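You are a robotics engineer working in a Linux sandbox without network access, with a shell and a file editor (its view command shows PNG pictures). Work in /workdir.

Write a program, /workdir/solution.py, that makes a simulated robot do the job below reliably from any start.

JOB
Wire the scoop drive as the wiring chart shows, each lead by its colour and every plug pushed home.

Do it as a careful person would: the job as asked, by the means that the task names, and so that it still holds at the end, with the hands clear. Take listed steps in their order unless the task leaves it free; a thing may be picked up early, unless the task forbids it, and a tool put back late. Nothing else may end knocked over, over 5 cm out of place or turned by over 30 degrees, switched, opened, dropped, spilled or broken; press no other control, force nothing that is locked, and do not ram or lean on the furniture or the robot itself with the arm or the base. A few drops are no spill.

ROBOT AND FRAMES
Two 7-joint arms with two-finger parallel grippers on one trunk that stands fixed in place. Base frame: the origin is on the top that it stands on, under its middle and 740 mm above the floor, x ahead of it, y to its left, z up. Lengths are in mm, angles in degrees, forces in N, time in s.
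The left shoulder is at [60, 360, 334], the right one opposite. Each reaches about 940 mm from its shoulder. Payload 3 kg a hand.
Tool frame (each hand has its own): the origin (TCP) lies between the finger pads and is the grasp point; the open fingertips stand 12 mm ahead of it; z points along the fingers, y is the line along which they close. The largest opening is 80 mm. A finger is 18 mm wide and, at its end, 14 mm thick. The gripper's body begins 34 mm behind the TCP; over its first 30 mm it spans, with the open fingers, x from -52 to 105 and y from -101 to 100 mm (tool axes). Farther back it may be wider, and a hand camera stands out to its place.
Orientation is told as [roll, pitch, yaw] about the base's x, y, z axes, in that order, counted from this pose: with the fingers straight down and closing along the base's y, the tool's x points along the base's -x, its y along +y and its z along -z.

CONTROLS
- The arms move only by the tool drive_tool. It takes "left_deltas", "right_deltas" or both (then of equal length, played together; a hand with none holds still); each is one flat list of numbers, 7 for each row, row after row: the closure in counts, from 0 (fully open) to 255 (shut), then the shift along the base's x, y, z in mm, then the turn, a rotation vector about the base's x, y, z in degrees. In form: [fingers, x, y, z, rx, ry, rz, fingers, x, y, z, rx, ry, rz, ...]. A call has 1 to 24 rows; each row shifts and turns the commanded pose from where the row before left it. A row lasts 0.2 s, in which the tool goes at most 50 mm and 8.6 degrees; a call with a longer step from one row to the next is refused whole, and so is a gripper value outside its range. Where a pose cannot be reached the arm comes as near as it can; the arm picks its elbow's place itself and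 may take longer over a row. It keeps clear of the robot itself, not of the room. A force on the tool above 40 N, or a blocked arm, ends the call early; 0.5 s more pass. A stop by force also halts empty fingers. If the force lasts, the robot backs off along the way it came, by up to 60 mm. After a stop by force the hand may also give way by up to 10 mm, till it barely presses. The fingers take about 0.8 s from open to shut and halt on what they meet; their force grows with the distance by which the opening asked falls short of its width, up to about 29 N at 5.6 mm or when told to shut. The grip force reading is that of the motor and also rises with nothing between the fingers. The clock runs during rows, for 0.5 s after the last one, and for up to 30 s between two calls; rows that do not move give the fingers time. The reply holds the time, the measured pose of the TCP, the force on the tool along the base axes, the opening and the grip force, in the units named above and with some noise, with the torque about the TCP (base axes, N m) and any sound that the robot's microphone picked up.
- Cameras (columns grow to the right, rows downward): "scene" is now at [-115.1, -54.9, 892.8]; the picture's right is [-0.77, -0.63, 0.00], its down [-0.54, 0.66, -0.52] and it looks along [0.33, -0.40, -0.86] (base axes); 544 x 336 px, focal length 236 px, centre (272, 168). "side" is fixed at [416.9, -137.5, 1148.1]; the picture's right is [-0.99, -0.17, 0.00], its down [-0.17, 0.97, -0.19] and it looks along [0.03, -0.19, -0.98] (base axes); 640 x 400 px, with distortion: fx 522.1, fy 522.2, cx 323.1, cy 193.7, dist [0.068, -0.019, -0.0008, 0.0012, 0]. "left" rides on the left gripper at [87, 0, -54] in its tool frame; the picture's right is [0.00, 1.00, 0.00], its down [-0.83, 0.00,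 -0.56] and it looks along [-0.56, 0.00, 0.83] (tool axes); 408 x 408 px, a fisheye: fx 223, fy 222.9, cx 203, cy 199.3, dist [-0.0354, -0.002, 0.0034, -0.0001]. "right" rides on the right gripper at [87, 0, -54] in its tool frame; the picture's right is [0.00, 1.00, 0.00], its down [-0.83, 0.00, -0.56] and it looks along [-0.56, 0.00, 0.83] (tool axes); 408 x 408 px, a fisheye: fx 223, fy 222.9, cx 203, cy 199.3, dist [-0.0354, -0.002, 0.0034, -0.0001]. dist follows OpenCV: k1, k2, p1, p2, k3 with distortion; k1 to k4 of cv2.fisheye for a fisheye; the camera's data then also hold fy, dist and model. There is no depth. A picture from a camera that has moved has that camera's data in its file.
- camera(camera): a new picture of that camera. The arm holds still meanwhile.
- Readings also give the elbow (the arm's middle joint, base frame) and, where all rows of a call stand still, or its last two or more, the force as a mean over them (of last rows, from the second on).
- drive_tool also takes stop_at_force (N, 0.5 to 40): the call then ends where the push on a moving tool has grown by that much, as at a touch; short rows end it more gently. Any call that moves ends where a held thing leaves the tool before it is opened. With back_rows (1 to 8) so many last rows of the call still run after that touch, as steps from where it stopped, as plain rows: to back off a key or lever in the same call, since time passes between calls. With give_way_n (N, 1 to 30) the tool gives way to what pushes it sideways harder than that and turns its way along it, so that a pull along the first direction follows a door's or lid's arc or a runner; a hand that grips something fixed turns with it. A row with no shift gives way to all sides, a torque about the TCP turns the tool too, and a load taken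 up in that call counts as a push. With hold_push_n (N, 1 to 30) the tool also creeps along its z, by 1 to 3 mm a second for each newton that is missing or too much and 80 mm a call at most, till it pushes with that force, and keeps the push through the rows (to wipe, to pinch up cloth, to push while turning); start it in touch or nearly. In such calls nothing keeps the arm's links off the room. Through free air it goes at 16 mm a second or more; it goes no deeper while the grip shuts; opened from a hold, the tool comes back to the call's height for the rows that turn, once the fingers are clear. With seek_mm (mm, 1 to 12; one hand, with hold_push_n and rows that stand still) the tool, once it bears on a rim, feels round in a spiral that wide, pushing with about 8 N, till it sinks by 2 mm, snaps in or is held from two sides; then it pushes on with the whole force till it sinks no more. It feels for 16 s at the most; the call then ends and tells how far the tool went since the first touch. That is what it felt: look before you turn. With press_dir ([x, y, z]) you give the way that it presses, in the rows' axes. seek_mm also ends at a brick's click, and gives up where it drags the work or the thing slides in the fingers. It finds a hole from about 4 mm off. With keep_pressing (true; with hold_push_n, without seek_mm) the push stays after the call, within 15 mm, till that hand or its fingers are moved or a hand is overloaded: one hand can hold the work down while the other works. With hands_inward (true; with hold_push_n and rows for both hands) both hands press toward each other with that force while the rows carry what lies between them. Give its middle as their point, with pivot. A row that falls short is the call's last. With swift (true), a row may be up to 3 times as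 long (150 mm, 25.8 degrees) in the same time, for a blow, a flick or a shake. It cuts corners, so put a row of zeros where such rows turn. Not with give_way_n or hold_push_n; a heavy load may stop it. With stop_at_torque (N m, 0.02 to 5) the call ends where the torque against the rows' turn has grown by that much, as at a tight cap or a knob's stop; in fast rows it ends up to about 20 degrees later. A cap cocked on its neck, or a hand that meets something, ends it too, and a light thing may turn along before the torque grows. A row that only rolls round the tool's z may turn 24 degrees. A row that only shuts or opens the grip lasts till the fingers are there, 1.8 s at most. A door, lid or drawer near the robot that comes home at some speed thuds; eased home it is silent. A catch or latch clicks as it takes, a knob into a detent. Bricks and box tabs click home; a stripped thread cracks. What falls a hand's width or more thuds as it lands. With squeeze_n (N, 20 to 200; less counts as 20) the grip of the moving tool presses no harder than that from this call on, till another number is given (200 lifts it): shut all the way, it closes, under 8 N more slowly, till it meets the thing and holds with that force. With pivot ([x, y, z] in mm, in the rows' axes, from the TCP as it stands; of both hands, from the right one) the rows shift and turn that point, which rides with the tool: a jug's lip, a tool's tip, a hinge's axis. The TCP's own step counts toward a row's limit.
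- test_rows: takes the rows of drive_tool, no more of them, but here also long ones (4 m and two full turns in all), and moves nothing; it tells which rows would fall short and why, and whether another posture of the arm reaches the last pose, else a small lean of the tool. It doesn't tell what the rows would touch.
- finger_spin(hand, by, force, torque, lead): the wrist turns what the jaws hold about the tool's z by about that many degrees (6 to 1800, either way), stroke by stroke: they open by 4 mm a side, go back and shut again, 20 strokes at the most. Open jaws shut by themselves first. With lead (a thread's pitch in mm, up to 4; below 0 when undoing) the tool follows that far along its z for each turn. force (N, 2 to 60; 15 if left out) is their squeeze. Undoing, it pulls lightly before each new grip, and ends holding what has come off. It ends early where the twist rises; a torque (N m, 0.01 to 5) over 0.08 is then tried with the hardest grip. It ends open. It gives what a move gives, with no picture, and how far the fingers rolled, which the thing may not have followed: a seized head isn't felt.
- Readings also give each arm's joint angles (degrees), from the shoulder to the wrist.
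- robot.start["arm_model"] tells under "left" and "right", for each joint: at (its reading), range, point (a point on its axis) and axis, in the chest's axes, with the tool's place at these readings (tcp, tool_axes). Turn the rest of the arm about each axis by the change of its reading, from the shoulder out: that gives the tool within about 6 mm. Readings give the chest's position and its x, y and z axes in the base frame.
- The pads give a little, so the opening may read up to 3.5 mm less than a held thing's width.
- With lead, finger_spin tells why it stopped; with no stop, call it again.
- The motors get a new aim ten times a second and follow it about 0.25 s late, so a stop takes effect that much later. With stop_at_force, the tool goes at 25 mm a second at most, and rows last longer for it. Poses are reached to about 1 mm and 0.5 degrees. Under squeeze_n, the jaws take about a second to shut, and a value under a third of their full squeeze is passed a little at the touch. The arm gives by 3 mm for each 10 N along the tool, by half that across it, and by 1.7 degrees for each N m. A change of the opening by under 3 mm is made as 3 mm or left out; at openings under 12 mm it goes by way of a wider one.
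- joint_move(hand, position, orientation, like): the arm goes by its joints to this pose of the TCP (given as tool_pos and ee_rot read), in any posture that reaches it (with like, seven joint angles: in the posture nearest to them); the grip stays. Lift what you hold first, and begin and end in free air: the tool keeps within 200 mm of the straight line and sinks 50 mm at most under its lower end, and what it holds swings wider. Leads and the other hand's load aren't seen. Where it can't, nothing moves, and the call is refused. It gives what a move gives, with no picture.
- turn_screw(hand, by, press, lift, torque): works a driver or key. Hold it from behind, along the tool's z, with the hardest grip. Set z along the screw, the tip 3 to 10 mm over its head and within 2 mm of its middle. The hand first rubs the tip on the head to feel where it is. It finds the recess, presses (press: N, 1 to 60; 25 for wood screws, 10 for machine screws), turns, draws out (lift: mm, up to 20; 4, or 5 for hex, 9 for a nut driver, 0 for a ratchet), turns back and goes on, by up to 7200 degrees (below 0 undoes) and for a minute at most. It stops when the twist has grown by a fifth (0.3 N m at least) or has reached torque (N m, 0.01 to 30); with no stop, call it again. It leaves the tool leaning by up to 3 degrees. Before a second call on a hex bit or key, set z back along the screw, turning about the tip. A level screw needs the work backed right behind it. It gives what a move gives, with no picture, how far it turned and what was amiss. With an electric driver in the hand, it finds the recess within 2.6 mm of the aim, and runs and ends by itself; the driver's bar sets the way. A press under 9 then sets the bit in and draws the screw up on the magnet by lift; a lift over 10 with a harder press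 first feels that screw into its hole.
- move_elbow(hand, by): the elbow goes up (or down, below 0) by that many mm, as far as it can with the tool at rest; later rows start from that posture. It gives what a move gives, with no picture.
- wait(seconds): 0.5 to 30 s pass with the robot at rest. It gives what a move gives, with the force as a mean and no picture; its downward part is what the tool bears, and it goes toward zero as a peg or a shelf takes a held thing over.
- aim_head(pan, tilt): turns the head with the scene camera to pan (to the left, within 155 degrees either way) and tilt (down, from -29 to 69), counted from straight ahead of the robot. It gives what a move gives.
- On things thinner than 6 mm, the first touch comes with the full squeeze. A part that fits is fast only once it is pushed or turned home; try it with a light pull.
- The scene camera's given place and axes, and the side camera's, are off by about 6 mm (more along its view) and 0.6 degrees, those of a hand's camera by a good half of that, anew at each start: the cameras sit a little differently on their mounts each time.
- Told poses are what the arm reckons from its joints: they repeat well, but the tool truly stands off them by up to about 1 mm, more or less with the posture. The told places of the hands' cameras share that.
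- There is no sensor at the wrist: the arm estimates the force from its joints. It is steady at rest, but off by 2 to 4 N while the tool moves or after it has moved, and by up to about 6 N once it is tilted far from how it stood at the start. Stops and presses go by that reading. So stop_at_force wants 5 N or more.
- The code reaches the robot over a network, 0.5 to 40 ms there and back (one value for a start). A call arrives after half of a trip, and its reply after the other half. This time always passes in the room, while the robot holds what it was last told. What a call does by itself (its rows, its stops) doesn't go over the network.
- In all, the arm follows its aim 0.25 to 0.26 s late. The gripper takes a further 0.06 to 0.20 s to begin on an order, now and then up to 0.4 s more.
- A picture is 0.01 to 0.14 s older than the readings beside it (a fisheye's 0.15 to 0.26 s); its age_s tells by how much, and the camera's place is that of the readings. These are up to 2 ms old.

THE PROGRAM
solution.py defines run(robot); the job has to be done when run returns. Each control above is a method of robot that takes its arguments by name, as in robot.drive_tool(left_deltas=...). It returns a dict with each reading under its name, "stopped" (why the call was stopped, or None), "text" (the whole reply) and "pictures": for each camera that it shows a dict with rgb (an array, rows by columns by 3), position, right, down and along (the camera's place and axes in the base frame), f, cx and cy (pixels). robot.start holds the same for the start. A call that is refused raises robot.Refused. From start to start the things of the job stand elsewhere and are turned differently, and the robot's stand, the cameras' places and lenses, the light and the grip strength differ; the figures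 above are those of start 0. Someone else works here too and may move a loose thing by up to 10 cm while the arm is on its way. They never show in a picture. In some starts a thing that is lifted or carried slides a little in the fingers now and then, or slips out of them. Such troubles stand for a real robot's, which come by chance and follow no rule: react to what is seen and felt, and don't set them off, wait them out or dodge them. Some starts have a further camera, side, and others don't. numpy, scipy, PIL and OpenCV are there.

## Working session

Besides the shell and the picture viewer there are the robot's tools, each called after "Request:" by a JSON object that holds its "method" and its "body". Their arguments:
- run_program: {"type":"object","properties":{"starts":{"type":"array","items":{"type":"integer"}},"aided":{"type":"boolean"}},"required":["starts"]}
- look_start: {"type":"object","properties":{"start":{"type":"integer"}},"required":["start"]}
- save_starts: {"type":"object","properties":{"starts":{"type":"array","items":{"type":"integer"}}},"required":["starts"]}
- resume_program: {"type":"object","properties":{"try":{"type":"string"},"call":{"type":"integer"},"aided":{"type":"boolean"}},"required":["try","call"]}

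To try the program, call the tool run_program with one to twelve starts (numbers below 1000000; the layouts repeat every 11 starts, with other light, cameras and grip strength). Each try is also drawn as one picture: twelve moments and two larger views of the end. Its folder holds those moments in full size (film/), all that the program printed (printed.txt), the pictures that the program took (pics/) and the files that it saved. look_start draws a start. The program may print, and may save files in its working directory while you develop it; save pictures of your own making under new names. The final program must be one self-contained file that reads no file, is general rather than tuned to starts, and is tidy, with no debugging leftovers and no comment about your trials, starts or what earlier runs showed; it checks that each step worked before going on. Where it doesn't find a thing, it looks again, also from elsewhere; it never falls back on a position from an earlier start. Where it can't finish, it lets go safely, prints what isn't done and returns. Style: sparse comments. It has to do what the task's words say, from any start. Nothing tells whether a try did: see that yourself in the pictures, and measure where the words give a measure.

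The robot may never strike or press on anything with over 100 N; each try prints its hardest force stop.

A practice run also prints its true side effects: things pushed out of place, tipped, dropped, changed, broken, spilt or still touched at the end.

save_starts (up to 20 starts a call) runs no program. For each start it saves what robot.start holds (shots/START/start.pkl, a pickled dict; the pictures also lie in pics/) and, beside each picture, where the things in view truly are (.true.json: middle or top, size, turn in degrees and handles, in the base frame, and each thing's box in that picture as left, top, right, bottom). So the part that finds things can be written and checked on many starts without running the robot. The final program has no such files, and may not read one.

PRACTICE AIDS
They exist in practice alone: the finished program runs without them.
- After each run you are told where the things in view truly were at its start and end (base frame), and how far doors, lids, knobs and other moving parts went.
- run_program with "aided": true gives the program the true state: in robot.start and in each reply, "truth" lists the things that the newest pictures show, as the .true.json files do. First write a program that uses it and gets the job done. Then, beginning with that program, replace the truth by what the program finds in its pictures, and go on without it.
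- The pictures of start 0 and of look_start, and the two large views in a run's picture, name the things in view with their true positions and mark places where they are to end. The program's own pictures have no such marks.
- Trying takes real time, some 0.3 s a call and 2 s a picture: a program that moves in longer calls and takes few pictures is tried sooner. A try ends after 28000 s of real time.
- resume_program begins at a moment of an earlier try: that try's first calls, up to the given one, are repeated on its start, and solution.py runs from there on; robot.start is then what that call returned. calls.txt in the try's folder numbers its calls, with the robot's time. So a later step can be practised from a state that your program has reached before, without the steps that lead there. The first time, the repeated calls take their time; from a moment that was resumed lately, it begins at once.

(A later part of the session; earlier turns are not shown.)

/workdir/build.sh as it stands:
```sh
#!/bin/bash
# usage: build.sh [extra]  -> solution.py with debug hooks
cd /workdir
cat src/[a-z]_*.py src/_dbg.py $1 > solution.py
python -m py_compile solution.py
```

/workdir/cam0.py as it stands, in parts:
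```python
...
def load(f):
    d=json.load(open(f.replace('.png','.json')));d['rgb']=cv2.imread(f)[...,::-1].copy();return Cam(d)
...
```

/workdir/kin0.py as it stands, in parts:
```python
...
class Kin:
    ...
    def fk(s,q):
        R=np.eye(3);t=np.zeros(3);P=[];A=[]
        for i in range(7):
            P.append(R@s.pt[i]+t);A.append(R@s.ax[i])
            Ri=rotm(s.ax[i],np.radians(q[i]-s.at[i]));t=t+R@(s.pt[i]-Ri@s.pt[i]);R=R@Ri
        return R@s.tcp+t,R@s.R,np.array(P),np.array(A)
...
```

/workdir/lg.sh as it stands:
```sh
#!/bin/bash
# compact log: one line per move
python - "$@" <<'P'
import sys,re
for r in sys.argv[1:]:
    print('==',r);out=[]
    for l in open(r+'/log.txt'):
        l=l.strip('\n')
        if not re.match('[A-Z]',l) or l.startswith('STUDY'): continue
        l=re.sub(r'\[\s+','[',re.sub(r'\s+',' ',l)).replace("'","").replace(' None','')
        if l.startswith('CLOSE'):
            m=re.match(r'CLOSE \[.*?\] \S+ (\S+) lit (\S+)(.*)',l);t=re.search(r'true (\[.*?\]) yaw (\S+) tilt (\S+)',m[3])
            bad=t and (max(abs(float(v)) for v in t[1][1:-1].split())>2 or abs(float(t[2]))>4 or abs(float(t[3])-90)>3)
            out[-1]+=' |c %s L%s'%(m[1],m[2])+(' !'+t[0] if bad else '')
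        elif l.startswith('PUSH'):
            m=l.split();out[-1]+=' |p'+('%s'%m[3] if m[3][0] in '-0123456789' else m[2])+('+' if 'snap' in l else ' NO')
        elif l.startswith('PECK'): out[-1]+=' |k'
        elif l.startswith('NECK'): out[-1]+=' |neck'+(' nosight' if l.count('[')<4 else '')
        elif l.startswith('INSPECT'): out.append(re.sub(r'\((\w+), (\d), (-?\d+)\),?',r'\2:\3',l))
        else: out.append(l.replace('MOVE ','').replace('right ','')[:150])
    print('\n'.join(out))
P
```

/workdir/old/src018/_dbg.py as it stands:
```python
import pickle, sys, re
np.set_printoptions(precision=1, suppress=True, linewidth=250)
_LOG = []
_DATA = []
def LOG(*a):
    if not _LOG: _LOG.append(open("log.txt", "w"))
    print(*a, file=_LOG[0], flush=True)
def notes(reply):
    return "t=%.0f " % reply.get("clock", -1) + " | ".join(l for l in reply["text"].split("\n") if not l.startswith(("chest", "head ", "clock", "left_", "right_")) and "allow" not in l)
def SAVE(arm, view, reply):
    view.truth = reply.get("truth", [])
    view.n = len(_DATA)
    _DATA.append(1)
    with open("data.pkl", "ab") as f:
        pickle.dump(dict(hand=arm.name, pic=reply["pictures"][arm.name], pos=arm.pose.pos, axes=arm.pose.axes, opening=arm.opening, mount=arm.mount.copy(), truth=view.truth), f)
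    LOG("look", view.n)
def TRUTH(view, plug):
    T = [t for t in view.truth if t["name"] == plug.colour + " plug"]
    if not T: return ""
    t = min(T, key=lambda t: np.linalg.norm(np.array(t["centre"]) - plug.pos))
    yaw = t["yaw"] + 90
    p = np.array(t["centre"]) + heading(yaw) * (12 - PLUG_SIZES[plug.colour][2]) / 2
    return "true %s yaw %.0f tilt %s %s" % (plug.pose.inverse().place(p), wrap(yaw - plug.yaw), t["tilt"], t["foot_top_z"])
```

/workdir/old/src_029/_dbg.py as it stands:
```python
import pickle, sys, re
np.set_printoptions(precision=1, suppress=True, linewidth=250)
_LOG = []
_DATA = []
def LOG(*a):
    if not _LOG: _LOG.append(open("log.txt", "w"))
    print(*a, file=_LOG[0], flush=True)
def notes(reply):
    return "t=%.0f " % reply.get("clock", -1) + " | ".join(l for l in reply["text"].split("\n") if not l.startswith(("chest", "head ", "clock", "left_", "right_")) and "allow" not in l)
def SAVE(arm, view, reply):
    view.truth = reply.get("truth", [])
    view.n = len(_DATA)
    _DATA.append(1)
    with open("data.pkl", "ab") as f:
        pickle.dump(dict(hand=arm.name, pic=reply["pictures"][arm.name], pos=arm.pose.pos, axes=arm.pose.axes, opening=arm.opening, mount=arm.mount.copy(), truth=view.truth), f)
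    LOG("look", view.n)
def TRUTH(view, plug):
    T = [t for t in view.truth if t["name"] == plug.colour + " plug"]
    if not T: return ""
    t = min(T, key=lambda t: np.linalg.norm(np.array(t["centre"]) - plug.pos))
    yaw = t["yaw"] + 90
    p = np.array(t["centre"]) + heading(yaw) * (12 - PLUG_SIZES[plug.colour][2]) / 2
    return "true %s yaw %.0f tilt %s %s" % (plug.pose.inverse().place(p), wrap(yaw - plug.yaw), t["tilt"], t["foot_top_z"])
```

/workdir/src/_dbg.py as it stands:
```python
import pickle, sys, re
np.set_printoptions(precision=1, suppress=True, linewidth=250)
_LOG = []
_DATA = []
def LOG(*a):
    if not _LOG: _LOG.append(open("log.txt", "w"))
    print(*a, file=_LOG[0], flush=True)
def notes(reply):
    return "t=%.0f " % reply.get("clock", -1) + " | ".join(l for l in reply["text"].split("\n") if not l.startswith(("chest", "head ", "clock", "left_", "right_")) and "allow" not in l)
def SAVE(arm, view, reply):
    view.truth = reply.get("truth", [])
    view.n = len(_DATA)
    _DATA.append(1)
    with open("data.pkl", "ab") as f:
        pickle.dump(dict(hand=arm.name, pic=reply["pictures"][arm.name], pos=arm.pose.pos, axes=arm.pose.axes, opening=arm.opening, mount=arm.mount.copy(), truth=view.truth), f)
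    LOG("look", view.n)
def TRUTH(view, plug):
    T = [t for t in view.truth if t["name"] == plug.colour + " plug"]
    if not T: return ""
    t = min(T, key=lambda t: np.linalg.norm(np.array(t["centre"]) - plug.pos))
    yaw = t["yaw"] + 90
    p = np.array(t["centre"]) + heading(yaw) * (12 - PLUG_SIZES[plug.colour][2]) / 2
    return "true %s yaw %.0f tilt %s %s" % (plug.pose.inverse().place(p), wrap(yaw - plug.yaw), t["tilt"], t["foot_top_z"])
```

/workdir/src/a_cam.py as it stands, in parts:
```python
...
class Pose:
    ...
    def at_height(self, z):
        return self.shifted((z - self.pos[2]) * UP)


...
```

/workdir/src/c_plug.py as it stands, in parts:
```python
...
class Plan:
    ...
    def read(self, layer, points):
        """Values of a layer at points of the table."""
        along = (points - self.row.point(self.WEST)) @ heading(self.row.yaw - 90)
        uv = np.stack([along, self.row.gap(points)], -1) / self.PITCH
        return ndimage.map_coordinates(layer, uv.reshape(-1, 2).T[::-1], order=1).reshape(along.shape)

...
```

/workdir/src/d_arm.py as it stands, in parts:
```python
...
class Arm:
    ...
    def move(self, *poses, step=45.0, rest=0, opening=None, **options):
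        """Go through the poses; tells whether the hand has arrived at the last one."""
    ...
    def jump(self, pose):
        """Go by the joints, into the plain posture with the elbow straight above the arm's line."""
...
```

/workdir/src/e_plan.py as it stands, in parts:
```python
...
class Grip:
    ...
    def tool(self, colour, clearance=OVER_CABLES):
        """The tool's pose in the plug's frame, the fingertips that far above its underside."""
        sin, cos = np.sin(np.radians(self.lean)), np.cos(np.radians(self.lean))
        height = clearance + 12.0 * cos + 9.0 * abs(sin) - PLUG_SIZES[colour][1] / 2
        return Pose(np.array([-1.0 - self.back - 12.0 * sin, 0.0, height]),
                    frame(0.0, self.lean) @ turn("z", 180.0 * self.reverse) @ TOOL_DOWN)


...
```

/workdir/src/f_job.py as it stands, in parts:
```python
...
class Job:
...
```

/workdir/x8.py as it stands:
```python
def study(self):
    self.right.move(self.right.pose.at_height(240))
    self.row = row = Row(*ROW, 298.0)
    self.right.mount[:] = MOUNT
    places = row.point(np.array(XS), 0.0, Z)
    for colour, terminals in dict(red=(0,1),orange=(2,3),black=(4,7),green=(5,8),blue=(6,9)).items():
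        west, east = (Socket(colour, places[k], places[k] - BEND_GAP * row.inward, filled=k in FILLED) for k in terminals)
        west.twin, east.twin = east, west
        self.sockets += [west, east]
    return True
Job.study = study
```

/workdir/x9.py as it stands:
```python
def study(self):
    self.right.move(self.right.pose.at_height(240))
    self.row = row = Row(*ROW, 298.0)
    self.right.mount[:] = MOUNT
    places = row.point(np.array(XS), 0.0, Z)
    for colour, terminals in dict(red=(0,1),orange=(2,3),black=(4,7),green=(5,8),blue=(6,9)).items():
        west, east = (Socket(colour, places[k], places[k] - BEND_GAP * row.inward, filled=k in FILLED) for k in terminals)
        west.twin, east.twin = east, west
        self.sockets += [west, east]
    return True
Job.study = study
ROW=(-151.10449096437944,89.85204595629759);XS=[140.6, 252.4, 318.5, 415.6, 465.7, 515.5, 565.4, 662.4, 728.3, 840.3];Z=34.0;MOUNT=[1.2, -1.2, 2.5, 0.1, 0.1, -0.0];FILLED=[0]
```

```bash
cd /workdir; grep -c "leant" runs/034_*/log.txt | grep -v ":0"; ./lg.sh runs/034_start112 runs/034_start114 runs/034_start115; python el3.py runs/034_start1?? | cut -c1-200
```

```text
runs/034_start112/log.txt:2
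runs/034_start114/log.txt:2
== runs/034_start112
relocate red (445,256,-3) s252 via (876,180,8) v-51 |c 0.68 L5.3
relocate red (564,210,-173) s142 via (312,144,175) v-19 |c 0.71 L1.1
insert red (312,143,177) leftR s142 via (312,120,171) v40 -> (368,139,6) |c 0.79 L1.8
ANGLES [20, 0] |p7.5 NO |p6.8 NO
SETBACK the plug did not click home [144.9 -229.3 44.7] 12.2 [30. 58. 52. 105. -33. 53. 5.]
SETBACK in let_go the arm fell short
relocate red (400,239,-19) s252 via (648,216,-16) v-22 |c 0.72 L9.1
insert red (349,119,159) leftR s142 via (312,132,159) v43 -> (366,156,1) |c 0.75 L7.3
ANGLES [20, 0] |p7.9 NO |p7.7 NO
SETBACK the plug did not click home [146.6 -229.3 48.4] 12.2 [28. 57. 53. 108. -33. 48. 4.]
SETBACK in let_go the arm fell short
relocate red (397,242,-18) s252 via (876,204,-8) v-39 |c 0.71 L10.7
rake orange (471,243,-168) s318 via (471,216,0) v-46
relocate green (574,149,111) s515 via (420,156,189) v-11 |c 0.65 L14.6
insert orange (462,223,-179) s318 via (456,228,181) v-31 -> (486,28,46) |c 0.73 L14.6 |p1.8+
relocate orange (531,50,53) rightC s415 via (504,204,-20) v-30 |c 0.93 L5.8
insert orange (510,198,-31) s415 via (510,198,-31) v32 |c 0.76 L7.2 |p1.5+
rake black (544,84,161) s465 via (544,228,0) v-33
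insert black (531,212,-179) s465 via (396,240,181) v3 -> (728,125,15) |c 0.61 L14.9
SETBACK the fingers did not close on the plug [536. -412.7 21.6] 20.5 [19. 31. -22. 131. 18. 34. -201.]
relocate black (531,212,-173) rightF s465 via (300,204,192) v-26 |c 0.53 L27.3
insert black (662,173,10) s662 via (662,173,10) v59 -> (392,189,-179) |c 0.91 L2.7 |p1.0+
insert black (387,199,-172) s465 via (387,199,188) v29 |c 0.87 L1.7 |p2.2+
relocate green (472,213,-140) rightR s729 via (756,180,350) v-12 |c 0.71 L8.4
insert green (761,180,-13) s729 via (840,240,-13) v39 -> (497,139,173) |c 0.76 L3.0 |p0.3+
insert green (491,141,-171) s515 via (491,141,189) v22 |c 0.70 L7.6 |p1.7+
insert blue (761,239,8) s841 via (780,120,17) v24 -> (484,218,177) |c 0.78 L2.5 |p1.3+
insert blue (491,236,-170) s565 via (491,236,190) v29 |c 0.73 L1.1 |p1.3+
insert red (352,105,144) leftR s142 via (352,105,144) v32 -> (366,157,1) |c 0.71 L4.3
ANGLES [20, 0] |p5.0 NO |p1.3+
rake red (349,207,-8) s252 via (349,180,0) v11
insert red (353,175,9) leftR s252 via (353,175,9) v39 |c 0.73 L1.4 |p-0.7+
INSPECT False [1:-2 1:0 1:2 1:0 1:0 1:0 1:0 1:0 1:0 1:0]
END [] t=990 
== runs/034_start114
relocate green (464,170,170) s516 via (360,144,167) v1 |c 0.64 L1.7
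rake red (310,80,-3) s253 via (311,132,0) v-36
relocate red (298,134,-26) rightR s253 via (613,228,344) v-15 |c 0.59 L0.5
insert red (317,135,165) leftR s143 via (313,192,165) v46 -> (363,177,-6) |c 0.80 L1.8 |p6.0 NO |p-0.5+
insert red (345,223,-24) leftR s253 via (345,223,-24) v22 |c 0.78 L7.6
SETBACK something is in the fingers way [343.9 -368. 44.2] 21.2 [46. 70. 40. 63. -52. 56. -114.]
rake red (346,222,-25) s253 via (346,192,0) v5
insert red (343,192,-3) leftR s253 via (343,192,-3) v33 |c 0.71 L13.2 |p3.4+
rake orange (452,78,-8) s416 via (452,132,0) v-31
relocate orange (433,133,-31) s416 via (877,204,-12) v-9 |c 0.70 L0.9
insert orange (575,131,169) s319 via (469,228,169) v39 -> (540,175,-5) |c 0.61 L0.4 |p2.8 NO |p0.3+
insert orange (550,199,-22) s416 via (550,199,-22) v2 |c 0.71 L20.8 |p2.6+
rake black (525,63,-179) s466 via (526,156,0) v-28
relocate black (550,157,-145) rightR s466 via (456,144,191) v-6 |c 0.80 L4.4
insert black (457,143,-167) s466 via (385,216,193) v5 -> (715,97,22) |c 0.81 L2.9 |p1.9+
rake black (746,80,30) s663 via (746,120,0) v8
insert black (747,117,14) s663 via (747,117,14) v39 |c 0.87 L1.3 |p1.2+
insert green (717,232,0) s730 via (745,228,1) v26 -> (461,216,-173) |c 0.70 L3.1 |p1.9+
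insert green (438,168,180) s516 via (438,168,180) v29 |c 0.66 L1.8 |p3.0+ |p2.0 NO
insert blue (660,154,17) s842 via (708,144,17) v29 -> (480,192,171) |c 0.71 L2.0 |p3.0+
insert blue (496,232,-174) s566 via (496,232,186) v30 |c 0.67 L0.7 |p1.4+
INSPECT False [1:-3 1:0 1:1 1:0 1:-1 1:0 1:1 1:0 1:0 1:0]
END [] t=724 hardest press of base, trunk or arm so far: 45 N | stops so far: 1
== runs/034_start115
rake red (468,75,18) s252 via (467,120,0) v-16
relocate red (473,117,0) s252 via (624,120,4) v6 |c 0.67 L1.7
insert red (313,139,-177) leftR s140 via (300,204,183) v47 -> (366,139,6) |c 0.71 L1.8 |p4.5+
insert red (350,190,-3) leftR s252 via (350,190,-3) v30 |c 0.69 L0.7 |p7.5 NO
SETBACK the arm fell short [248.5 -181.3 47.7] 12.2 [52. 36. 19. 114. -22. 41. -4.]
insert red (350,145,13) leftR s252 via (350,145,14) v39 |c 0.68 L2.7 |p3.9+
rake orange (420,32,3) s415 via (419,120,0) v-36
relocate orange (400,122,-32) s415 via (876,192,-10) v-4 |c 0.73 L0.6
insert orange (569,128,165) s318 via (324,120,165) v50 -> (543,145,4) |c 0.68 L0.2 |p3.4+
relocate orange (541,171,-8) rightC s415 via (540,144,4) v-21 |c 0.96 L13.1
insert orange (540,145,5) s415 via (540,145,5) v39 |c 0.70 L1.5 |p3.5+
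insert black (445,197,-180) s465 via (456,156,171) v29 -> (733,198,-3) |c 0.89 L2.5 |p2.6+
insert black (736,208,-12) s663 via (736,208,-12) v29 |c 0.89 L1.4 |p2.2+
insert green (542,158,-154) s516 via (504,204,190) v20 -> (801,138,14) |c 0.64 L7.1 |p2.6+
insert green (822,108,9) s729 via (822,108,9) v23 |c 0.72 L6.4 |p1.8+
insert blue (647,230,1) s841 via (804,132,10) v29 -> (479,198,172) |c 0.76 L2.1 |p2.2+
insert blue (488,219,-176) s566 via (488,219,184) v29 |c 0.70 L2.5 |p2.3+
INSPECT False [1:-1 1:0 1:3 1:0 1:0 1:0 1:0 1:0 1:0 1:0]
END [] t=654 stops so far: 1, the hardest at 40 N
034_start111 fore 126 elbow 161 stretch 753 wrist [ 428. -297.  224.] tcp [ 399. -297.   16.] [58. 62.  5. 68.  3. 54. 56.] False
034_start112 fore 52 elbow 126 stretch 784 wrist [ 322. -379.  222.] tcp [ 350. -374.   14.] [ 51.  81.  44.  46. -57.  67. -83.] False
034_start113 fore 120 elbow 102 stretch 768 wrist [ 292. -373.  231.] tcp [ 321. -387.   23.] [  55.   72.   30.   57.  -43.   54. -116.] False
034_start114 fore 86 elbow 299 stretch 579 wrist [ 255. -185.  247.] tcp [ 255. -162.   38.] [ 39.  38.  30. 118. -34.  39.   4.] False
034_start114 fore 104 elbow 115 stretch 757 wrist [ 320. -351.  243.] tcp [ 349. -367.   35.] [  46.   71.   39.   63.  -53.   55. -114.] True
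034_start115 fore 107 elbow 309 stretch 584 wrist [ 248. -193.  258.] tcp [ 254. -171.   49.] [ 51.  34.  19. 118. -24.  37.  -3.] False
034_start116 fore 102 elbow 306 stretch 583 wrist [ 248. -192.  255.] tcp [ 251. -168.   47.] [ 47.  35.  23. 118. -27.  38.  -1.] False
034_start117 fore 107 elbow 309 stretch 585 wrist [ 251. -193.  256.] tcp [ 251. -167.   48.] [ 51.  34.  19. 118. -22.  38.  -4.] False
034_start118 fore 95 elbow 299 stretch 584 wrist [ 250. -192.  254.] tcp [ 254. -165.   46.] [ 38.  38.  32. 117. -36.  42.   5.] False
034_start119 fore 112 elbow 307 stretch 590 wrist [ 252. -197.  254.] tcp [ 256. -170.   45.] [ 56.  34.  14. 117. -19.  38.  -6.] False
034_start120 fore 108 elbow 313 stretch 581 wrist [ 248. -190.  258.] tcp [ 251. -168.   49.] [ 54.  33.  16. 119. -20.  36.  -6.] False
034_start121 fore 113 elbow 106 stretch 761 wrist [ 302. -361.  225.] tcp [ 329. -374.   17.] [  54.   70.   28.   61.  -41.   52. -113.] False
```

View /workdir/runs/034_start112/film.png

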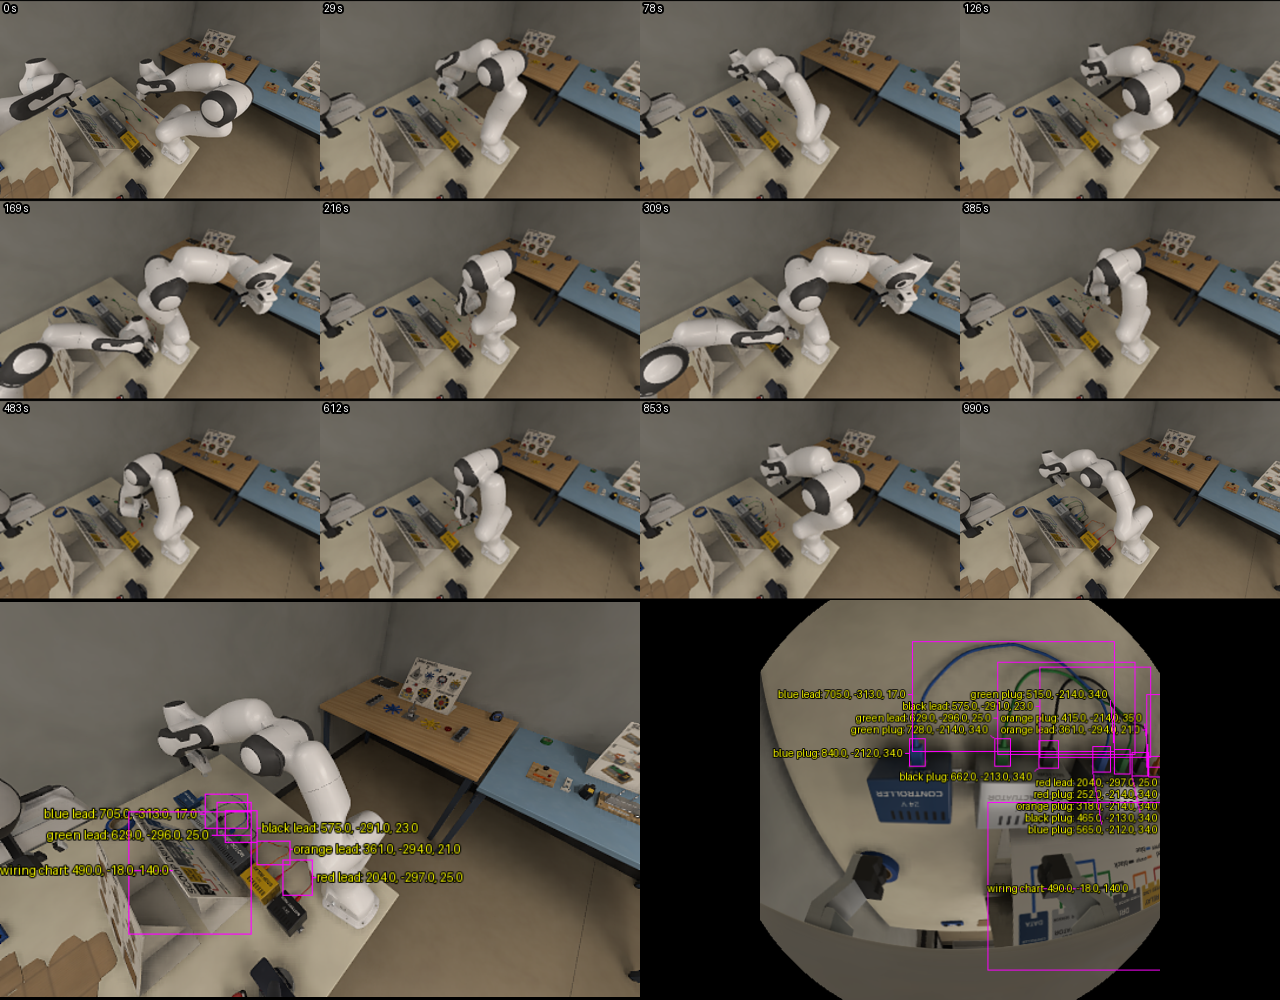

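```bash
cd /workdir && for s in 112 114; do grep -n -B3 -A1 "leant" runs/034_start$s/log.txt | cut -c1-330; echo; done; grep -n -B3 "passed its limit" runs/034_start115/log.txt | cut -c1-300
```

```text
628-left 12 {} [ 350.3 -375.   108.8] [0.2, 7.6, -171.2] 31.2 [0.2, 0.5, 1.0] [ 48.  70.  46.  53. -53.  71. -84.] None t=946 
629-look 80
630-CLOSE [0.5 0.1 0. ] 0 0.73 lit 1.4 
631:left 2 {} [ 350.7 -374.5   39.9] [0.1, 8.1, -171.2] 21.1 [0.7, 0.1, 2.2] [ 50.  78.  45.  49. -57.  68. -83.] None t=948 the left forearm leant on something, up to 14 N
632:left 1 {'stop_at_force': 12} [ 350.6 -374.4   16.9] [0.0, 8.1, -170.8] 21.1 [-0.4, -0.8, 2.2] [ 51.  81.  44.  46. -57.  67. -83.] None t=949 the left forearm leant on something, up to 16 N
633-left 5 {} [ 351.5 -374.6   17.4] [0.0, 8.1, -170.8] 12.2 [-0.8, 0.1, 1.3] [ 51.  81.  44.  46. -57.  67. -84.] None t=951 

152-look 25
153-CLOSE [-0.7  0.6  0. ] -1 0.78 lit 7.6 
154-left 2 {} [ 341.4 -371.8   40.7] [0.0, 7.8, 154.2] 21.2 [0.1, 0.9, -1.2] [  47.   72.   40.   61.  -52.   58. -115.] None t=229 
155:left 1 {'stop_at_force': 12} [ 344.  -371.7   22.3] [0.2, 8.1, 154.3] 21.2 [0.9, 0.5, 1.4] [  48.   74.   39.   59.  -53.   56. -115.] None t=230 the left forearm leant on something, up to 39 N | hardest press of base, trunk or arm so far: 38 N
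156:left 1 {'stop_at_force': 12} [ 343.9 -367.4   34.3] [0.6, 8.5, 154.3] 21.2 [0.9, 0.9, -1.3] [  46.   71.   39.   63.  -53.   55. -114.] stopped in row 1 (left hand): the arm was blocked (forearm on something outside); the commanded pose is now the measured one t=232 the left forearm leant on something, up to 46 N | hardest p
157-left 1 {} [ 343.9 -368.    44.2] [0.6, 8.4, 154.3] 21.2 [0.5, 1.4, -1.7] [  46.   70.   40.   63.  -52.   56. -114.] None t=233 hardest press of base, trunk or arm so far: 45 N | stops so far: 1

260-look 36
261-CLOSE [0. 0. 0.] 0 0.96 lit 13.1 
262-right 2 {} [ 483.1 -312.9   36.4] [0.1, -11.8, -7.6] 20.0 [-0.1, -1.1, 1.2] [ 16.  22. -16. 152. -40.  -7.  49.] None t=410 
263:right 1 {'stop_at_force': 12} [ 483.3 -312.6   14.1] [0.0, -11.9, -7.6] 20.0 [-1.3, 0.6, 2.7] [ 20.  27. -20. 151. -38. -11.  49.] stopped in row 1 (right hand): the force on the tool passed its limit at 40 N (the readings are from after the stop); the commanded pose is now the measured one t=41
```

```bash
cd /workdir && cat rs.py; grep -n "" runs/034_start114/calls.txt | sed -n 105,125p | cut -c1-200; sed -n 140,153p runs/034_start114/log.txt | cut -c1-220; cat kin0.py
```

```text
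# rs.py run filled...  -> x9.py for resuming
import sys,re
t=' '.join(open(sys.argv[1]+'/log.txt').read().split('\n'))
s=t[t.rindex('STUDY'):]
y,yaw=re.search(r'Row\(y=np.float64\((-[\d.]+)\), yaw=np.float64\(([\d.]+)',s).groups()
a,b,c=[list(map(float,x.split())) for x in re.findall(r'\[([-\d. ]+)\]',s[s.index('}'):])[:3]]
open('x9.py','w').write(open('x8.py').read()+'ROW=(%s,%s);XS=%s;Z=%s;MOUNT=%s;FILLED=%s\n'%(y,yaw,a,b[0],c,list(map(int,sys.argv[2:]))))
105:105 202.0 s camera
106:106 203.7 s joint_move
107:107 206.0 s drive_tool
108:108 206.0 s camera
109:109 215.8 s drive_tool
110:110 218.0 s joint_move
111:111 220.4 s joint_move
112:112 223.8 s drive_tool
113:113 227.6 s drive_tool
114:114 227.6 s camera
115:115 228.8 s drive_tool
116:116 230.2 s drive_tool
117:117 231.8 s drive_tool
118:118 232.7 s drive_tool
119:119 234.0 s drive_tool
120:120 234.9 s drive_tool
121:121 240.3 s drive_tool
122:122 242.4 s drive_tool
123:123 244.7 s joint_move
124:124 246.4 s joint_move
125:125 250.0 s drive_tool
look 24
   red [('ins', 345.0, 22), ('rel', 345.0, -42), ('rel', 345.0, -65), ('rak', 345.0, 5)]
   orange [('rak', 451.0, -31)]
   black [('rak', 525.0, -28)]
   green [('ins', 359.0, 25), ('rel', 359.0, 4), ('rel', 359.0, -4), ('rel', 359.0, -21), ('rel', 359.0, -28), ('rel', 359.0, -31), ('rak', 359.0, -4), ('ins', 723.0, 27), ('rel', 723.0, 0), ('rel', 723.0, -2), ('rel', 7
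   blue [('ins', 662.0, 22), ('rel', 662.0, -54), ('rel', 662.0, -64), ('rel', 662.0, -62), ('rel', 662.0, -87), ('rel', 662.0, -89), ('rak', 662.0, 3)]
MOVE insert red (345,223,-24) leftR s253 via (345,223,-24) v22 None
right 13 {} [ 450.7 -450.   330.2] [0.1, -0.1, -0.3] 0.0 [0.5, 0.8, -1.3] [-14. -26.   1. 145.   1.  60. -13.] None t=216 
jump right [ 209.6 -729.8  380.5] [-69. -28.   1. 140.   1.  68.  -0.] None t=218 
jump right [-170.4 -688.2  400.2] [-122.  -28.   -3.  137.   -1.   71.    1.] None t=220 
left 14 {} [ 299.1 -259.9  238. ] [0.0, 10.1, -90.3] 21.2 [-1.2, -1.1, -2.3] [ 42.  36.  36.  86. -24.  75.  -7.] None t=224 
left 16 {} [ 343.7 -372.3  111.5] [0.2, 8.0, 155.7] 31.2 [0.6, -0.5, -1.6] [  45.   65.   43.   63.  -51.   62. -114.] None t=228 
look 25
CLOSE [-0.7  0.6  0. ] -1 0.78 lit 7.6 
import numpy as np,pickle
from scipy.spatial.transform import Rotation as Rot
from scipy.optimize import least_squares
def rotm(a,t):
    K=np.array([[0,-a[2],a[1]],[a[2],0,-a[0]],[-a[1],a[0],0]]);return np.eye(3)+np.sin(t)*K+(1-np.cos(t))*K@K
class Kin:
    def __init__(s,st,h):
        m=st['arm_model'][h];c=np.array(st['chest position'])
        s.at=np.array(m['at']);s.rng=np.array(m['range']);s.pt=np.array(m['point'])+c;s.ax=np.array(m['axis']);s.ax/=np.linalg.norm(s.ax,axis=1)[:,None]
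        s.tcp=np.array(m['tcp'])+c;s.R=Rot.from_matrix(np.array(m['tool_axes']).T).as_matrix()
    def fk(s,q):
        R=np.eye(3);t=np.zeros(3);P=[];A=[]
        for i in range(7):
            P.append(R@s.pt[i]+t);A.append(R@s.ax[i])
            Ri=rotm(s.ax[i],np.radians(q[i]-s.at[i]));t=t+R@(s.pt[i]-Ri@s.pt[i]);R=R@Ri
        return R@s.tcp+t,R@s.R,np.array(P),np.array(A)
    def ik(s,p,R,q0,margin=3):
        lo,hi=s.rng[:,0]+margin,s.rng[:,1]-margin
        def f(q):
            a,B,_,_=s.fk(q);return np.r_[a-p,200*Rot.from_matrix(B@R.T).as_rotvec()]
        def J(q):
            a,B,P,A=s.fk(q);return np.r_[np.cross(A,a-P).T,200*A.T]*np.pi/180
        r=least_squares(f,np.clip(q0,lo+.01,hi-.01),J,bounds=(lo,hi),max_nfev=60)
        return r.x,np.linalg.norm(r.fun)
```

```bash
cd /workdir && cat > x10.py <<'E'

def run(robot):
    job = Job(robot); arm = job.left; job.arm = arm
    arm.closure = 255*(1-31/80)
    def el(by):
        try:
            arm.read(robot.move_elbow(hand="left", by=by))
        except robot.Refused as why:
            LOG("REFUSED", why); return
        LOG("ELBOW", by, arm.pose.pos, arm.joints.round(), arm.reply["left_elbow"], notes(arm.reply))
    LOG(arm.pose.pos, arm.joints.round(), arm.reply["left_elbow"])
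    el(80)
    el(80)
    arm.move(arm.pose.at_height(45)); LOG(arm.reply["left_elbow"])
    el(80)
    arm.move(arm.pose.at_height(30)); LOG(arm.reply["left_elbow"])
    arm.move(arm.pose.at_height(110))
    arm.jump(arm.pose); LOG(arm.reply["left_elbow"])
    for x, y, yaw in ((330,-350,180),(320,-385,160),(350,-375,189),(310,-360,0),(400,-300,180)):
        arm.move(tool([x,y,110], yaw, -8)); LOG(arm.reply["left_elbow"])
        el(80)
        arm.move(arm.pose.at_height(40)); LOG(arm.reply["left_elbow"])
        arm.move(arm.pose.at_height(110))
E
./build.sh x10.py
```

```text
(no output)
```

Request:
{"method": "resume_program", "body": {"try": "runs/034_start114", "call": 113}}

```text
start 114: the program ran to its end; ended at 258 s after 27 calls; force stops 0; side effects: none; picture: runs/035_start114/film.png
truly, at the start (base frame, mm): red lead middle [155.0, -218.0, 3.0]; red plug middle [-1.0, -204.0, 7.0], turned 85.0 degrees; red plug middle [311.0, -232.0, 7.0], turned -95.0 degrees; orange lead middle [295.0, -206.0, 3.0]; orange plug middle [140.0, -182.0, 7.0], turned 81.0 degrees; orange plug middle [450.0, -229.0, 7.0], turned -99.0 degrees; black lead middle [706.0, -210.0, 3.0]; black plug middle [524.0, -214.0, 6.0], turned 91.0 degrees; black plug middle [889.0, -206.0, 6.0], turned -89.0 degrees; green lead middle [645.0, -357.0, 4.0]; green plug middle [463.0, -321.0, 6.0], turned 80.0 degrees; green plug middle [825.0, -402.0, 6.0], turned -105.0 degrees; blue lead middle [444.0, -360.0, 3.0]; blue plug middle [219.0, -398.0, 7.0], turned 101.0 degrees; blue plug middle [663.0, -304.0, 7.0], turned -74.0 degrees; wiring chart middle [490.0, 34.0, 140.0], turned 0.0 degrees
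truly, at the end (base frame, mm): red lead middle [218.0, -290.0, 19.0]; red plug middle [140.0, -164.0, 34.0], turned 0.0 degrees; red plug middle [347.0, -374.0, 9.0], turned -117.0 degrees; orange lead middle [295.0, -206.0, 3.0]; orange plug middle [140.0, -182.0, 7.0], turned 81.0 degrees; orange plug middle [450.0, -229.0, 7.0], turned -99.0 degrees; black lead middle [706.0, -210.0, 3.0]; black plug middle [524.0, -214.0, 6.0], turned 91.0 degrees; black plug middle [889.0, -206.0, 6.0], turned -89.0 degrees; green lead middle [539.0, -339.0, 4.0]; green plug middle [359.0, -295.0, 6.0], turned 75.0 degrees; green plug middle [721.0, -378.0, 6.0], turned -102.0 degrees; blue lead middle [443.0, -359.0, 3.0]; blue plug middle [219.0, -398.0, 7.0], turned 100.0 degrees; blue plug middle [663.0, -304.0, 7.0], turned -74.0 degrees; wiring chart middle [499.0, 35.0, 140.0], turned 0.0 degrees
truly, parts that move: stapler arm turns from 0 (shut) to 9 (open) degrees: -0 at the start, -0 to -0 on the way, -0 at the end
```

```bash
cd /workdir && cut -c1-260 runs/035_start114/log.txt
```

```text
[ 343.6 -372.3  111.5] [  45.   65.   43.   63.  -51.   62. -114.] [241.2, 100.0, 412.0]
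ELBOW 80 [ 342.5 -372.7  111.8] [  58.   58.   19.   65.  -26.   55. -122.] [201.0, 84.1, 435.9] t=229 left hand out of reach, approached as far as the arm can: row 1
ELBOW 80 [ 342.8 -372.5  111.7] [  65.   56.    7.   66.  -14.   53. -128.] [178.8, 76.0, 442.1] t=230 left hand out of reach, approached as far as the arm can: row 1
left 2 {} [ 344.2 -372.6   45.2] [0.2, 7.9, 155.7] 31.2 [0.0, 1.3, -1.9] [  66.   64.    7.   63.  -15.   49. -127.] None t=231 
[184.0, 65.0, 401.0]
ELBOW 80 [ 344.1 -372.3   45.1] [  66.   64.    7.   63.  -15.   49. -127.] [184.0, 66.0, 402.0] t=232 left hand out of reach, approached as far as the arm can: row 1
left 1 {} [ 343.8 -372.4   30.6] [0.3, 7.9, 155.7] 31.2 [0.3, 1.4, -1.4] [  66.   65.    7.   62.  -15.   48. -126.] None t=232 
[183.9, 63.9, 392.2]
left 2 {} [ 343.7 -372.2  109.5] [0.2, 7.9, 155.7] 31.2 [-0.9, -0.7, -0.1] [  66.   56.    6.   66.  -13.   53. -128.] None t=234 
jump left [ 343.5 -372.2  109.2] [  70.   56.    0.   66.   -7.   52. -130.] None t=234 
[167.1, 71.1, 440.9]
left 3 {} [ 330.4 -349.7  110.9] [0.2, 8.1, -179.9] 31.2 [-1.3, 1.5, -1.1] [  75.   52.   -6.   73.   -3.   52. -107.] None t=236 
[147.1, 72.8, 464.0]
ELBOW 80 [ 330.3 -349.8  110.7] [  75.   52.   -6.   73.   -3.   52. -107.] [147.1, 72.8, 464.0] t=237 left hand out of reach, approached as far as the arm can: row 1
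left 2 {} [ 329.9 -350.4   40.7] [-0.1, 7.9, -180.0] 31.2 [0.3, 1.1, -1.5] [  74.   60.   -5.   70.   -4.   48. -106.] None t=238 
[153.0, 60.2, 423.1]
left 2 {} [ 330.3 -349.8  108.4] [-0.1, 8.0, 179.9] 31.2 [1.9, -0.1, -1.8] [  74.   52.   -4.   73.   -5.   53. -106.] None t=238 
left 3 {} [ 320.5 -385.4  111.3] [-0.2, 8.0, 160.2] 31.2 [-0.6, 1.6, -1.9] [  64.   59.   14.   62.  -22.   57. -118.] None t=240 
[181.0, 72.0, 427.9]
ELBOW 80 [ 320.4 -385.1  110.3] [  64.   59.   14.   62.  -22.   57. -118.] [181.0, 72.0, 429.0] t=241 left hand out of reach, approached as far as the arm can: row 1
left 2 {} [ 320.1 -385.2   41.5] [-0.1, 8.0, 159.9] 31.2 [0.2, 1.1, -2.0] [  64.   66.   13.   59.  -23.   52. -118.] None t=242 
[182.9, 62.0, 387.1]
left 2 {} [ 319.9 -384.8  108.5] [-0.1, 7.9, 159.9] 31.2 [1.1, -1.2, -2.5] [  63.   59.   14.   62.  -22.   56. -118.] None t=243 
left 4 {} [ 349.6 -375.4  110.4] [0.4, 8.0, -170.7] 31.2 [-0.5, -0.1, -1.2] [ 65.  61.   9.  56. -18.  62. -93.] None t=244 
[182.1, 68.0, 414.0]
ELBOW 80 [ 349.6 -375.5  110.6] [ 65.  61.   9.  56. -18.  62. -93.] [182.1, 68.0, 414.0] t=245 left hand out of reach, approached as far as the arm can: row 1
left 2 {} [ 350.1 -375.2   39.3] [0.2, 8.0, -170.9] 31.2 [0.3, 0.6, -2.0] [ 65.  70.   9.  51. -19.  59. -93.] None t=246 
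[184.0, 60.0, 368.0]
left 2 {} [ 350.1 -375.3  110.3] [0.3, 8.0, -170.9] 31.2 [-0.1, 0.0, -2.2] [ 65.  62.  10.  56. -19.  63. -93.] None t=247 
left 21 {} [ 336.3 -372.1  114.9] [0.5, 8.1, -115.1] 31.2 [1.0, 1.2, -2.2] [ 56.  74.  41.  38. -45.  83. -34.] stopped in row 9 (left hand): the arm was blocked (forearm on something outside); the commanded pose is now the measured one t=250 the left forearm 
[193.0, 63.0, 359.0]
ELBOW 80 [ 336.2 -372.   114.8] [ 56.  74.  41.  38. -45.  83. -34.] [193.0, 63.0, 359.0] t=251 left hand out of reach, approached as far as the arm can: row 1 | the left forearm leant on something, up to 10 N | stops so far: 1
left 2 {} [ 337.9 -373.8  105.9] [1.0, 8.0, -115.0] 31.2 [-0.8, 0.9, -1.1] [ 57.  76.  40.  37. -45.  82. -34.] stopped in row 2 (left hand): the arm was blocked (forearm on something outside); the commanded pose is now the measured one t=252 the left forearm 
[191.0, 62.1, 352.0]
left 1 {} [ 338.  -372.7  107.9] [0.8, 8.1, -115.1] 31.2 [-0.1, -0.1, -2.2] [ 57.  75.  40.  38. -45.  82. -34.] None t=253 the left forearm leant on something, up to 12 N | hardest press of base, trunk or arm so far: 39 N | stops so far: 2
left 8 {} [ 399.6 -300.1  110.3] [-0.1, 7.8, 179.5] 31.2 [-0.4, 0.0, -1.9] [ 30.  62.  50.  77. -58.  64. -90.] None t=255 hardest press of base, trunk or arm so far: 39 N | stops so far: 2
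[290.0, 151.9, 436.0]
ELBOW 80 [ 400.3 -300.1  110.1] [  56.   49.   10.   80.  -19.   50. -105.] [208.9, 110.0, 482.0] t=256 left hand out of reach, approached as far as the arm can: row 1 | hardest press of base, trunk or arm so far: 39 N | stops so far: 2
left 2 {} [ 401.  -300.9   40.9] [-0.2, 7.8, 179.8] 31.2 [-0.2, 0.4, -1.7] [  57.   56.    9.   77.  -21.   45. -104.] None t=257 hardest press of base, trunk or arm so far: 39 N | stops so far: 2
[216.9, 95.0, 442.0]
left 2 {} [ 400.2 -300.3  108.8] [-0.2, 7.8, 179.8] 31.2 [0.2, -0.2, -2.3] [  56.   49.   11.   80.  -20.   50. -105.] None t=258 hardest press of base, trunk or arm so far: 39 N | stops so far: 2
```

```bash
cd /workdir && cat > el5.py <<'E'
import glob,re,sys,pickle,json,numpy as np
from kin0 import Kin
np.set_printoptions(precision=0,suppress=True,linewidth=200)
st=pickle.load(open('shots/0/start.pkl','rb'));K=Kin(st,'left')
def chart(lay):
    c={1:(512,37,1),2:(490,-16,0),3:(518,38,0)}.get(lay,(490,34,0))
    u=np.array([np.cos(np.radians(c[2])),np.sin(np.radians(c[2])),0])
    return c,u
def local(q,lay,dy=0):
    p,R,P,A=K.fk(q);c,u=chart(lay)
    corner=np.array([c[0],c[1]+dy,279.])-210*u
    w=P[5];z=A[4]*np.sign(A[4]@(w-P[3]));y=A[3];x=np.cross(y,z)
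    return (corner-P[3])@np.array([x,y,z]).T,p,P[3]
if __name__=='__main__':
  O=[]
  for r in sys.argv[1:]:
    lay=int(r.split('start')[1])%11;first=True
    try: L_=open(r+'/log.txt')
    except: continue
    for l in L_:
        if not l.startswith('left '): continue
        a=re.findall(r'\[([-\d., ]+)\]',l[l.index('}'):]);q=np.array(a[3].split(),float)
        L,p,e=local(q,lay)
        c='leant' in l
        if c and not first and '033' in r: continue
        if c: first=False
        O.append((np.hypot(L[0],L[1]),r[5:],L,q[:5],p,'CONTACT' if c else ''))
  O.sort(key=lambda x:x[0])
  for x in O[:28]+[x for x in O[28:] if x[-1]]: print('%.0f'%x[0],*x[1:])
E
python el5.py runs/02[5-9]_start* runs/03[345]_*; python - <<'E'
import json,glob
for f in glob.glob('/workdir/shots/0/**/*scene*.true.json',recursive=True):
    T=json.load(open(f));T=T if isinstance(T,list) else T['things']
    print([t for t in T if 'chart' in t['name']])
E
```

```text
24 034_start112 [ 13.  20. 156.] [ 46.  69.  32.  63. -29.] [ 355. -318.   17.] 
24 034_start112 [ 13.  20. 156.] [ 46.  69.  32.  63. -28.] [ 354. -323.   18.] 
25 029_start101 [ 10.  22. 158.] [ 47.  68.  30.  65. -26.] [ 345. -318.   11.] 
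26 029_start101 [ 13.  22. 158.] [ 47.  68.  30.  64. -26.] [ 352. -322.   18.] 
29 034_start112 [ 19.  22. 168.] [ 46.  66.  30.  67. -28.] [ 356. -307.   21.] 
29 034_start112 [ 19.  22. 168.] [ 46.  66.  30.  67. -28.] [ 356. -307.   21.] 
30 029_start107 [30. -2. 96.] [53. 72.  6. 49. -1.] [ 474. -279.   13.] 
30 029_start107 [30. -2. 96.] [53. 72.  6. 49. -1.] [ 474. -279.   13.] 
33 025_start2 [ -8.  32. 131.] [ 47.  75.  40.  56. -54.] [ 368. -349.   19.] 
33 025_start2 [ -8.  32. 131.] [ 47.  75.  40.  56. -54.] [ 368. -349.   19.] 
35 034_start112 [ 24.  25. 164.] [ 45.  67.  33.  64. -28.] [ 356. -320.   38.] 
36 027_start18 [ 35.   9. 104.] [54. 70.  7. 53. -1.] [ 449. -288.   12.] 
37 034_start112 [ 27.  26. 177.] [ 45.  64.  31.  69. -27.] [ 351. -304.   35.] 
40 029_start101 [ 27.  29. 170.] [ 46.  65.  31.  66. -26.] [ 352. -318.   43.] 
40 029_start101 [-13.  38. 130.] [ 47.  75.  42.  58. -55.] [ 342. -354.   16.] 
40 029_start101 [-13.  38. 130.] [ 47.  75.  42.  58. -55.] [ 342. -354.   16.] 
41 027_start18 [ 41.  -1. 108.] [52. 69.  8. 54. -4.] [ 469. -275.   18.] 
41 027_start18 [ 41.  -1. 108.] [52. 69.  8. 54. -4.] [ 469. -275.   18.] 
42 025_start2 [  3.  42. 150.] [ 51.  68.  28.  64. -22.] [ 315. -343.   15.] 
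42 025_start2 [  3.  42. 150.] [ 51.  68.  28.  64. -22.] [ 315. -343.   15.] 
42 027_start18 [ 41.  10. 107.] [54. 69.  7. 53. -1.] [ 455. -295.   27.] 
43 034_start112 [  8.  42. 151.] [ 50.  68.  30.  63. -25.] [ 321. -348.   27.] 
43 034_start112 [  8.  42. 151.] [ 50.  68.  30.  63. -25.] [ 321. -348.   27.] 
44 025_start2 [ -0.  44. 136.] [ 47.  73.  41.  57. -53.] [ 359. -356.   41.] 
45 029_start101 [  4.  45. 148.] [ 52.  68.  27.  63. -21.] [ 314. -344.   16.] 
45 029_start101 [  4.  45. 148.] [ 52.  68.  27.  63. -21.] [ 314. -344.   16.] 
45 029_start101 [ -2.  45. 138.] [ 46.  73.  43.  59. -55.] [ 348. -355.   39.] 
48 034_start120 [ 48.   1. 126.] [54. 65.  4. 62.  4.] [ 458. -274.   16.] 
52 034_start112 [-37.  37. 107.] [ 51.  81.  44.  46. -57.] [ 350. -374.   14.] CONTACT
55 034_start112 [-23.  49. 114.] [ 50.  78.  45.  49. -57.] [ 345. -377.   39.] CONTACT
58 034_start114 [ 3. 58. 88.] [ 48.  74.  39.  59. -53.] [ 342. -374.   20.] CONTACT
61 034_start114 [ 16.  59. 103.] [ 46.  71.  39.  63. -53.] [ 349. -367.   35.] CONTACT
95 033_start107 [13. 95. 80.] [ 54.  71.  36.  53. -37.] [ 301. -419.   84.] CONTACT
101 035_start114 [-10. 101.  58.] [ 57.  76.  40.  37. -45.] [ 334. -372.   97.] CONTACT
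105 035_start114 [ -5. 105.  59.] [ 57.  75.  40.  38. -45.] [ 330. -374.  105.] CONTACT
106 035_start114 [  2. 106.  61.] [ 56.  74.  41.  38. -45.] [ 338. -372.  120.] CONTACT
[{'name': 'wiring chart', 'centre': [496.0, 33.0, 140.0], 'size': [420.0, 165.0, 279.0], 'yaw': 0.0, 'tilt': 0, 'foot_top_z': [0.0, 279.0], 'box': [68, 162, 195, 268]}]
```

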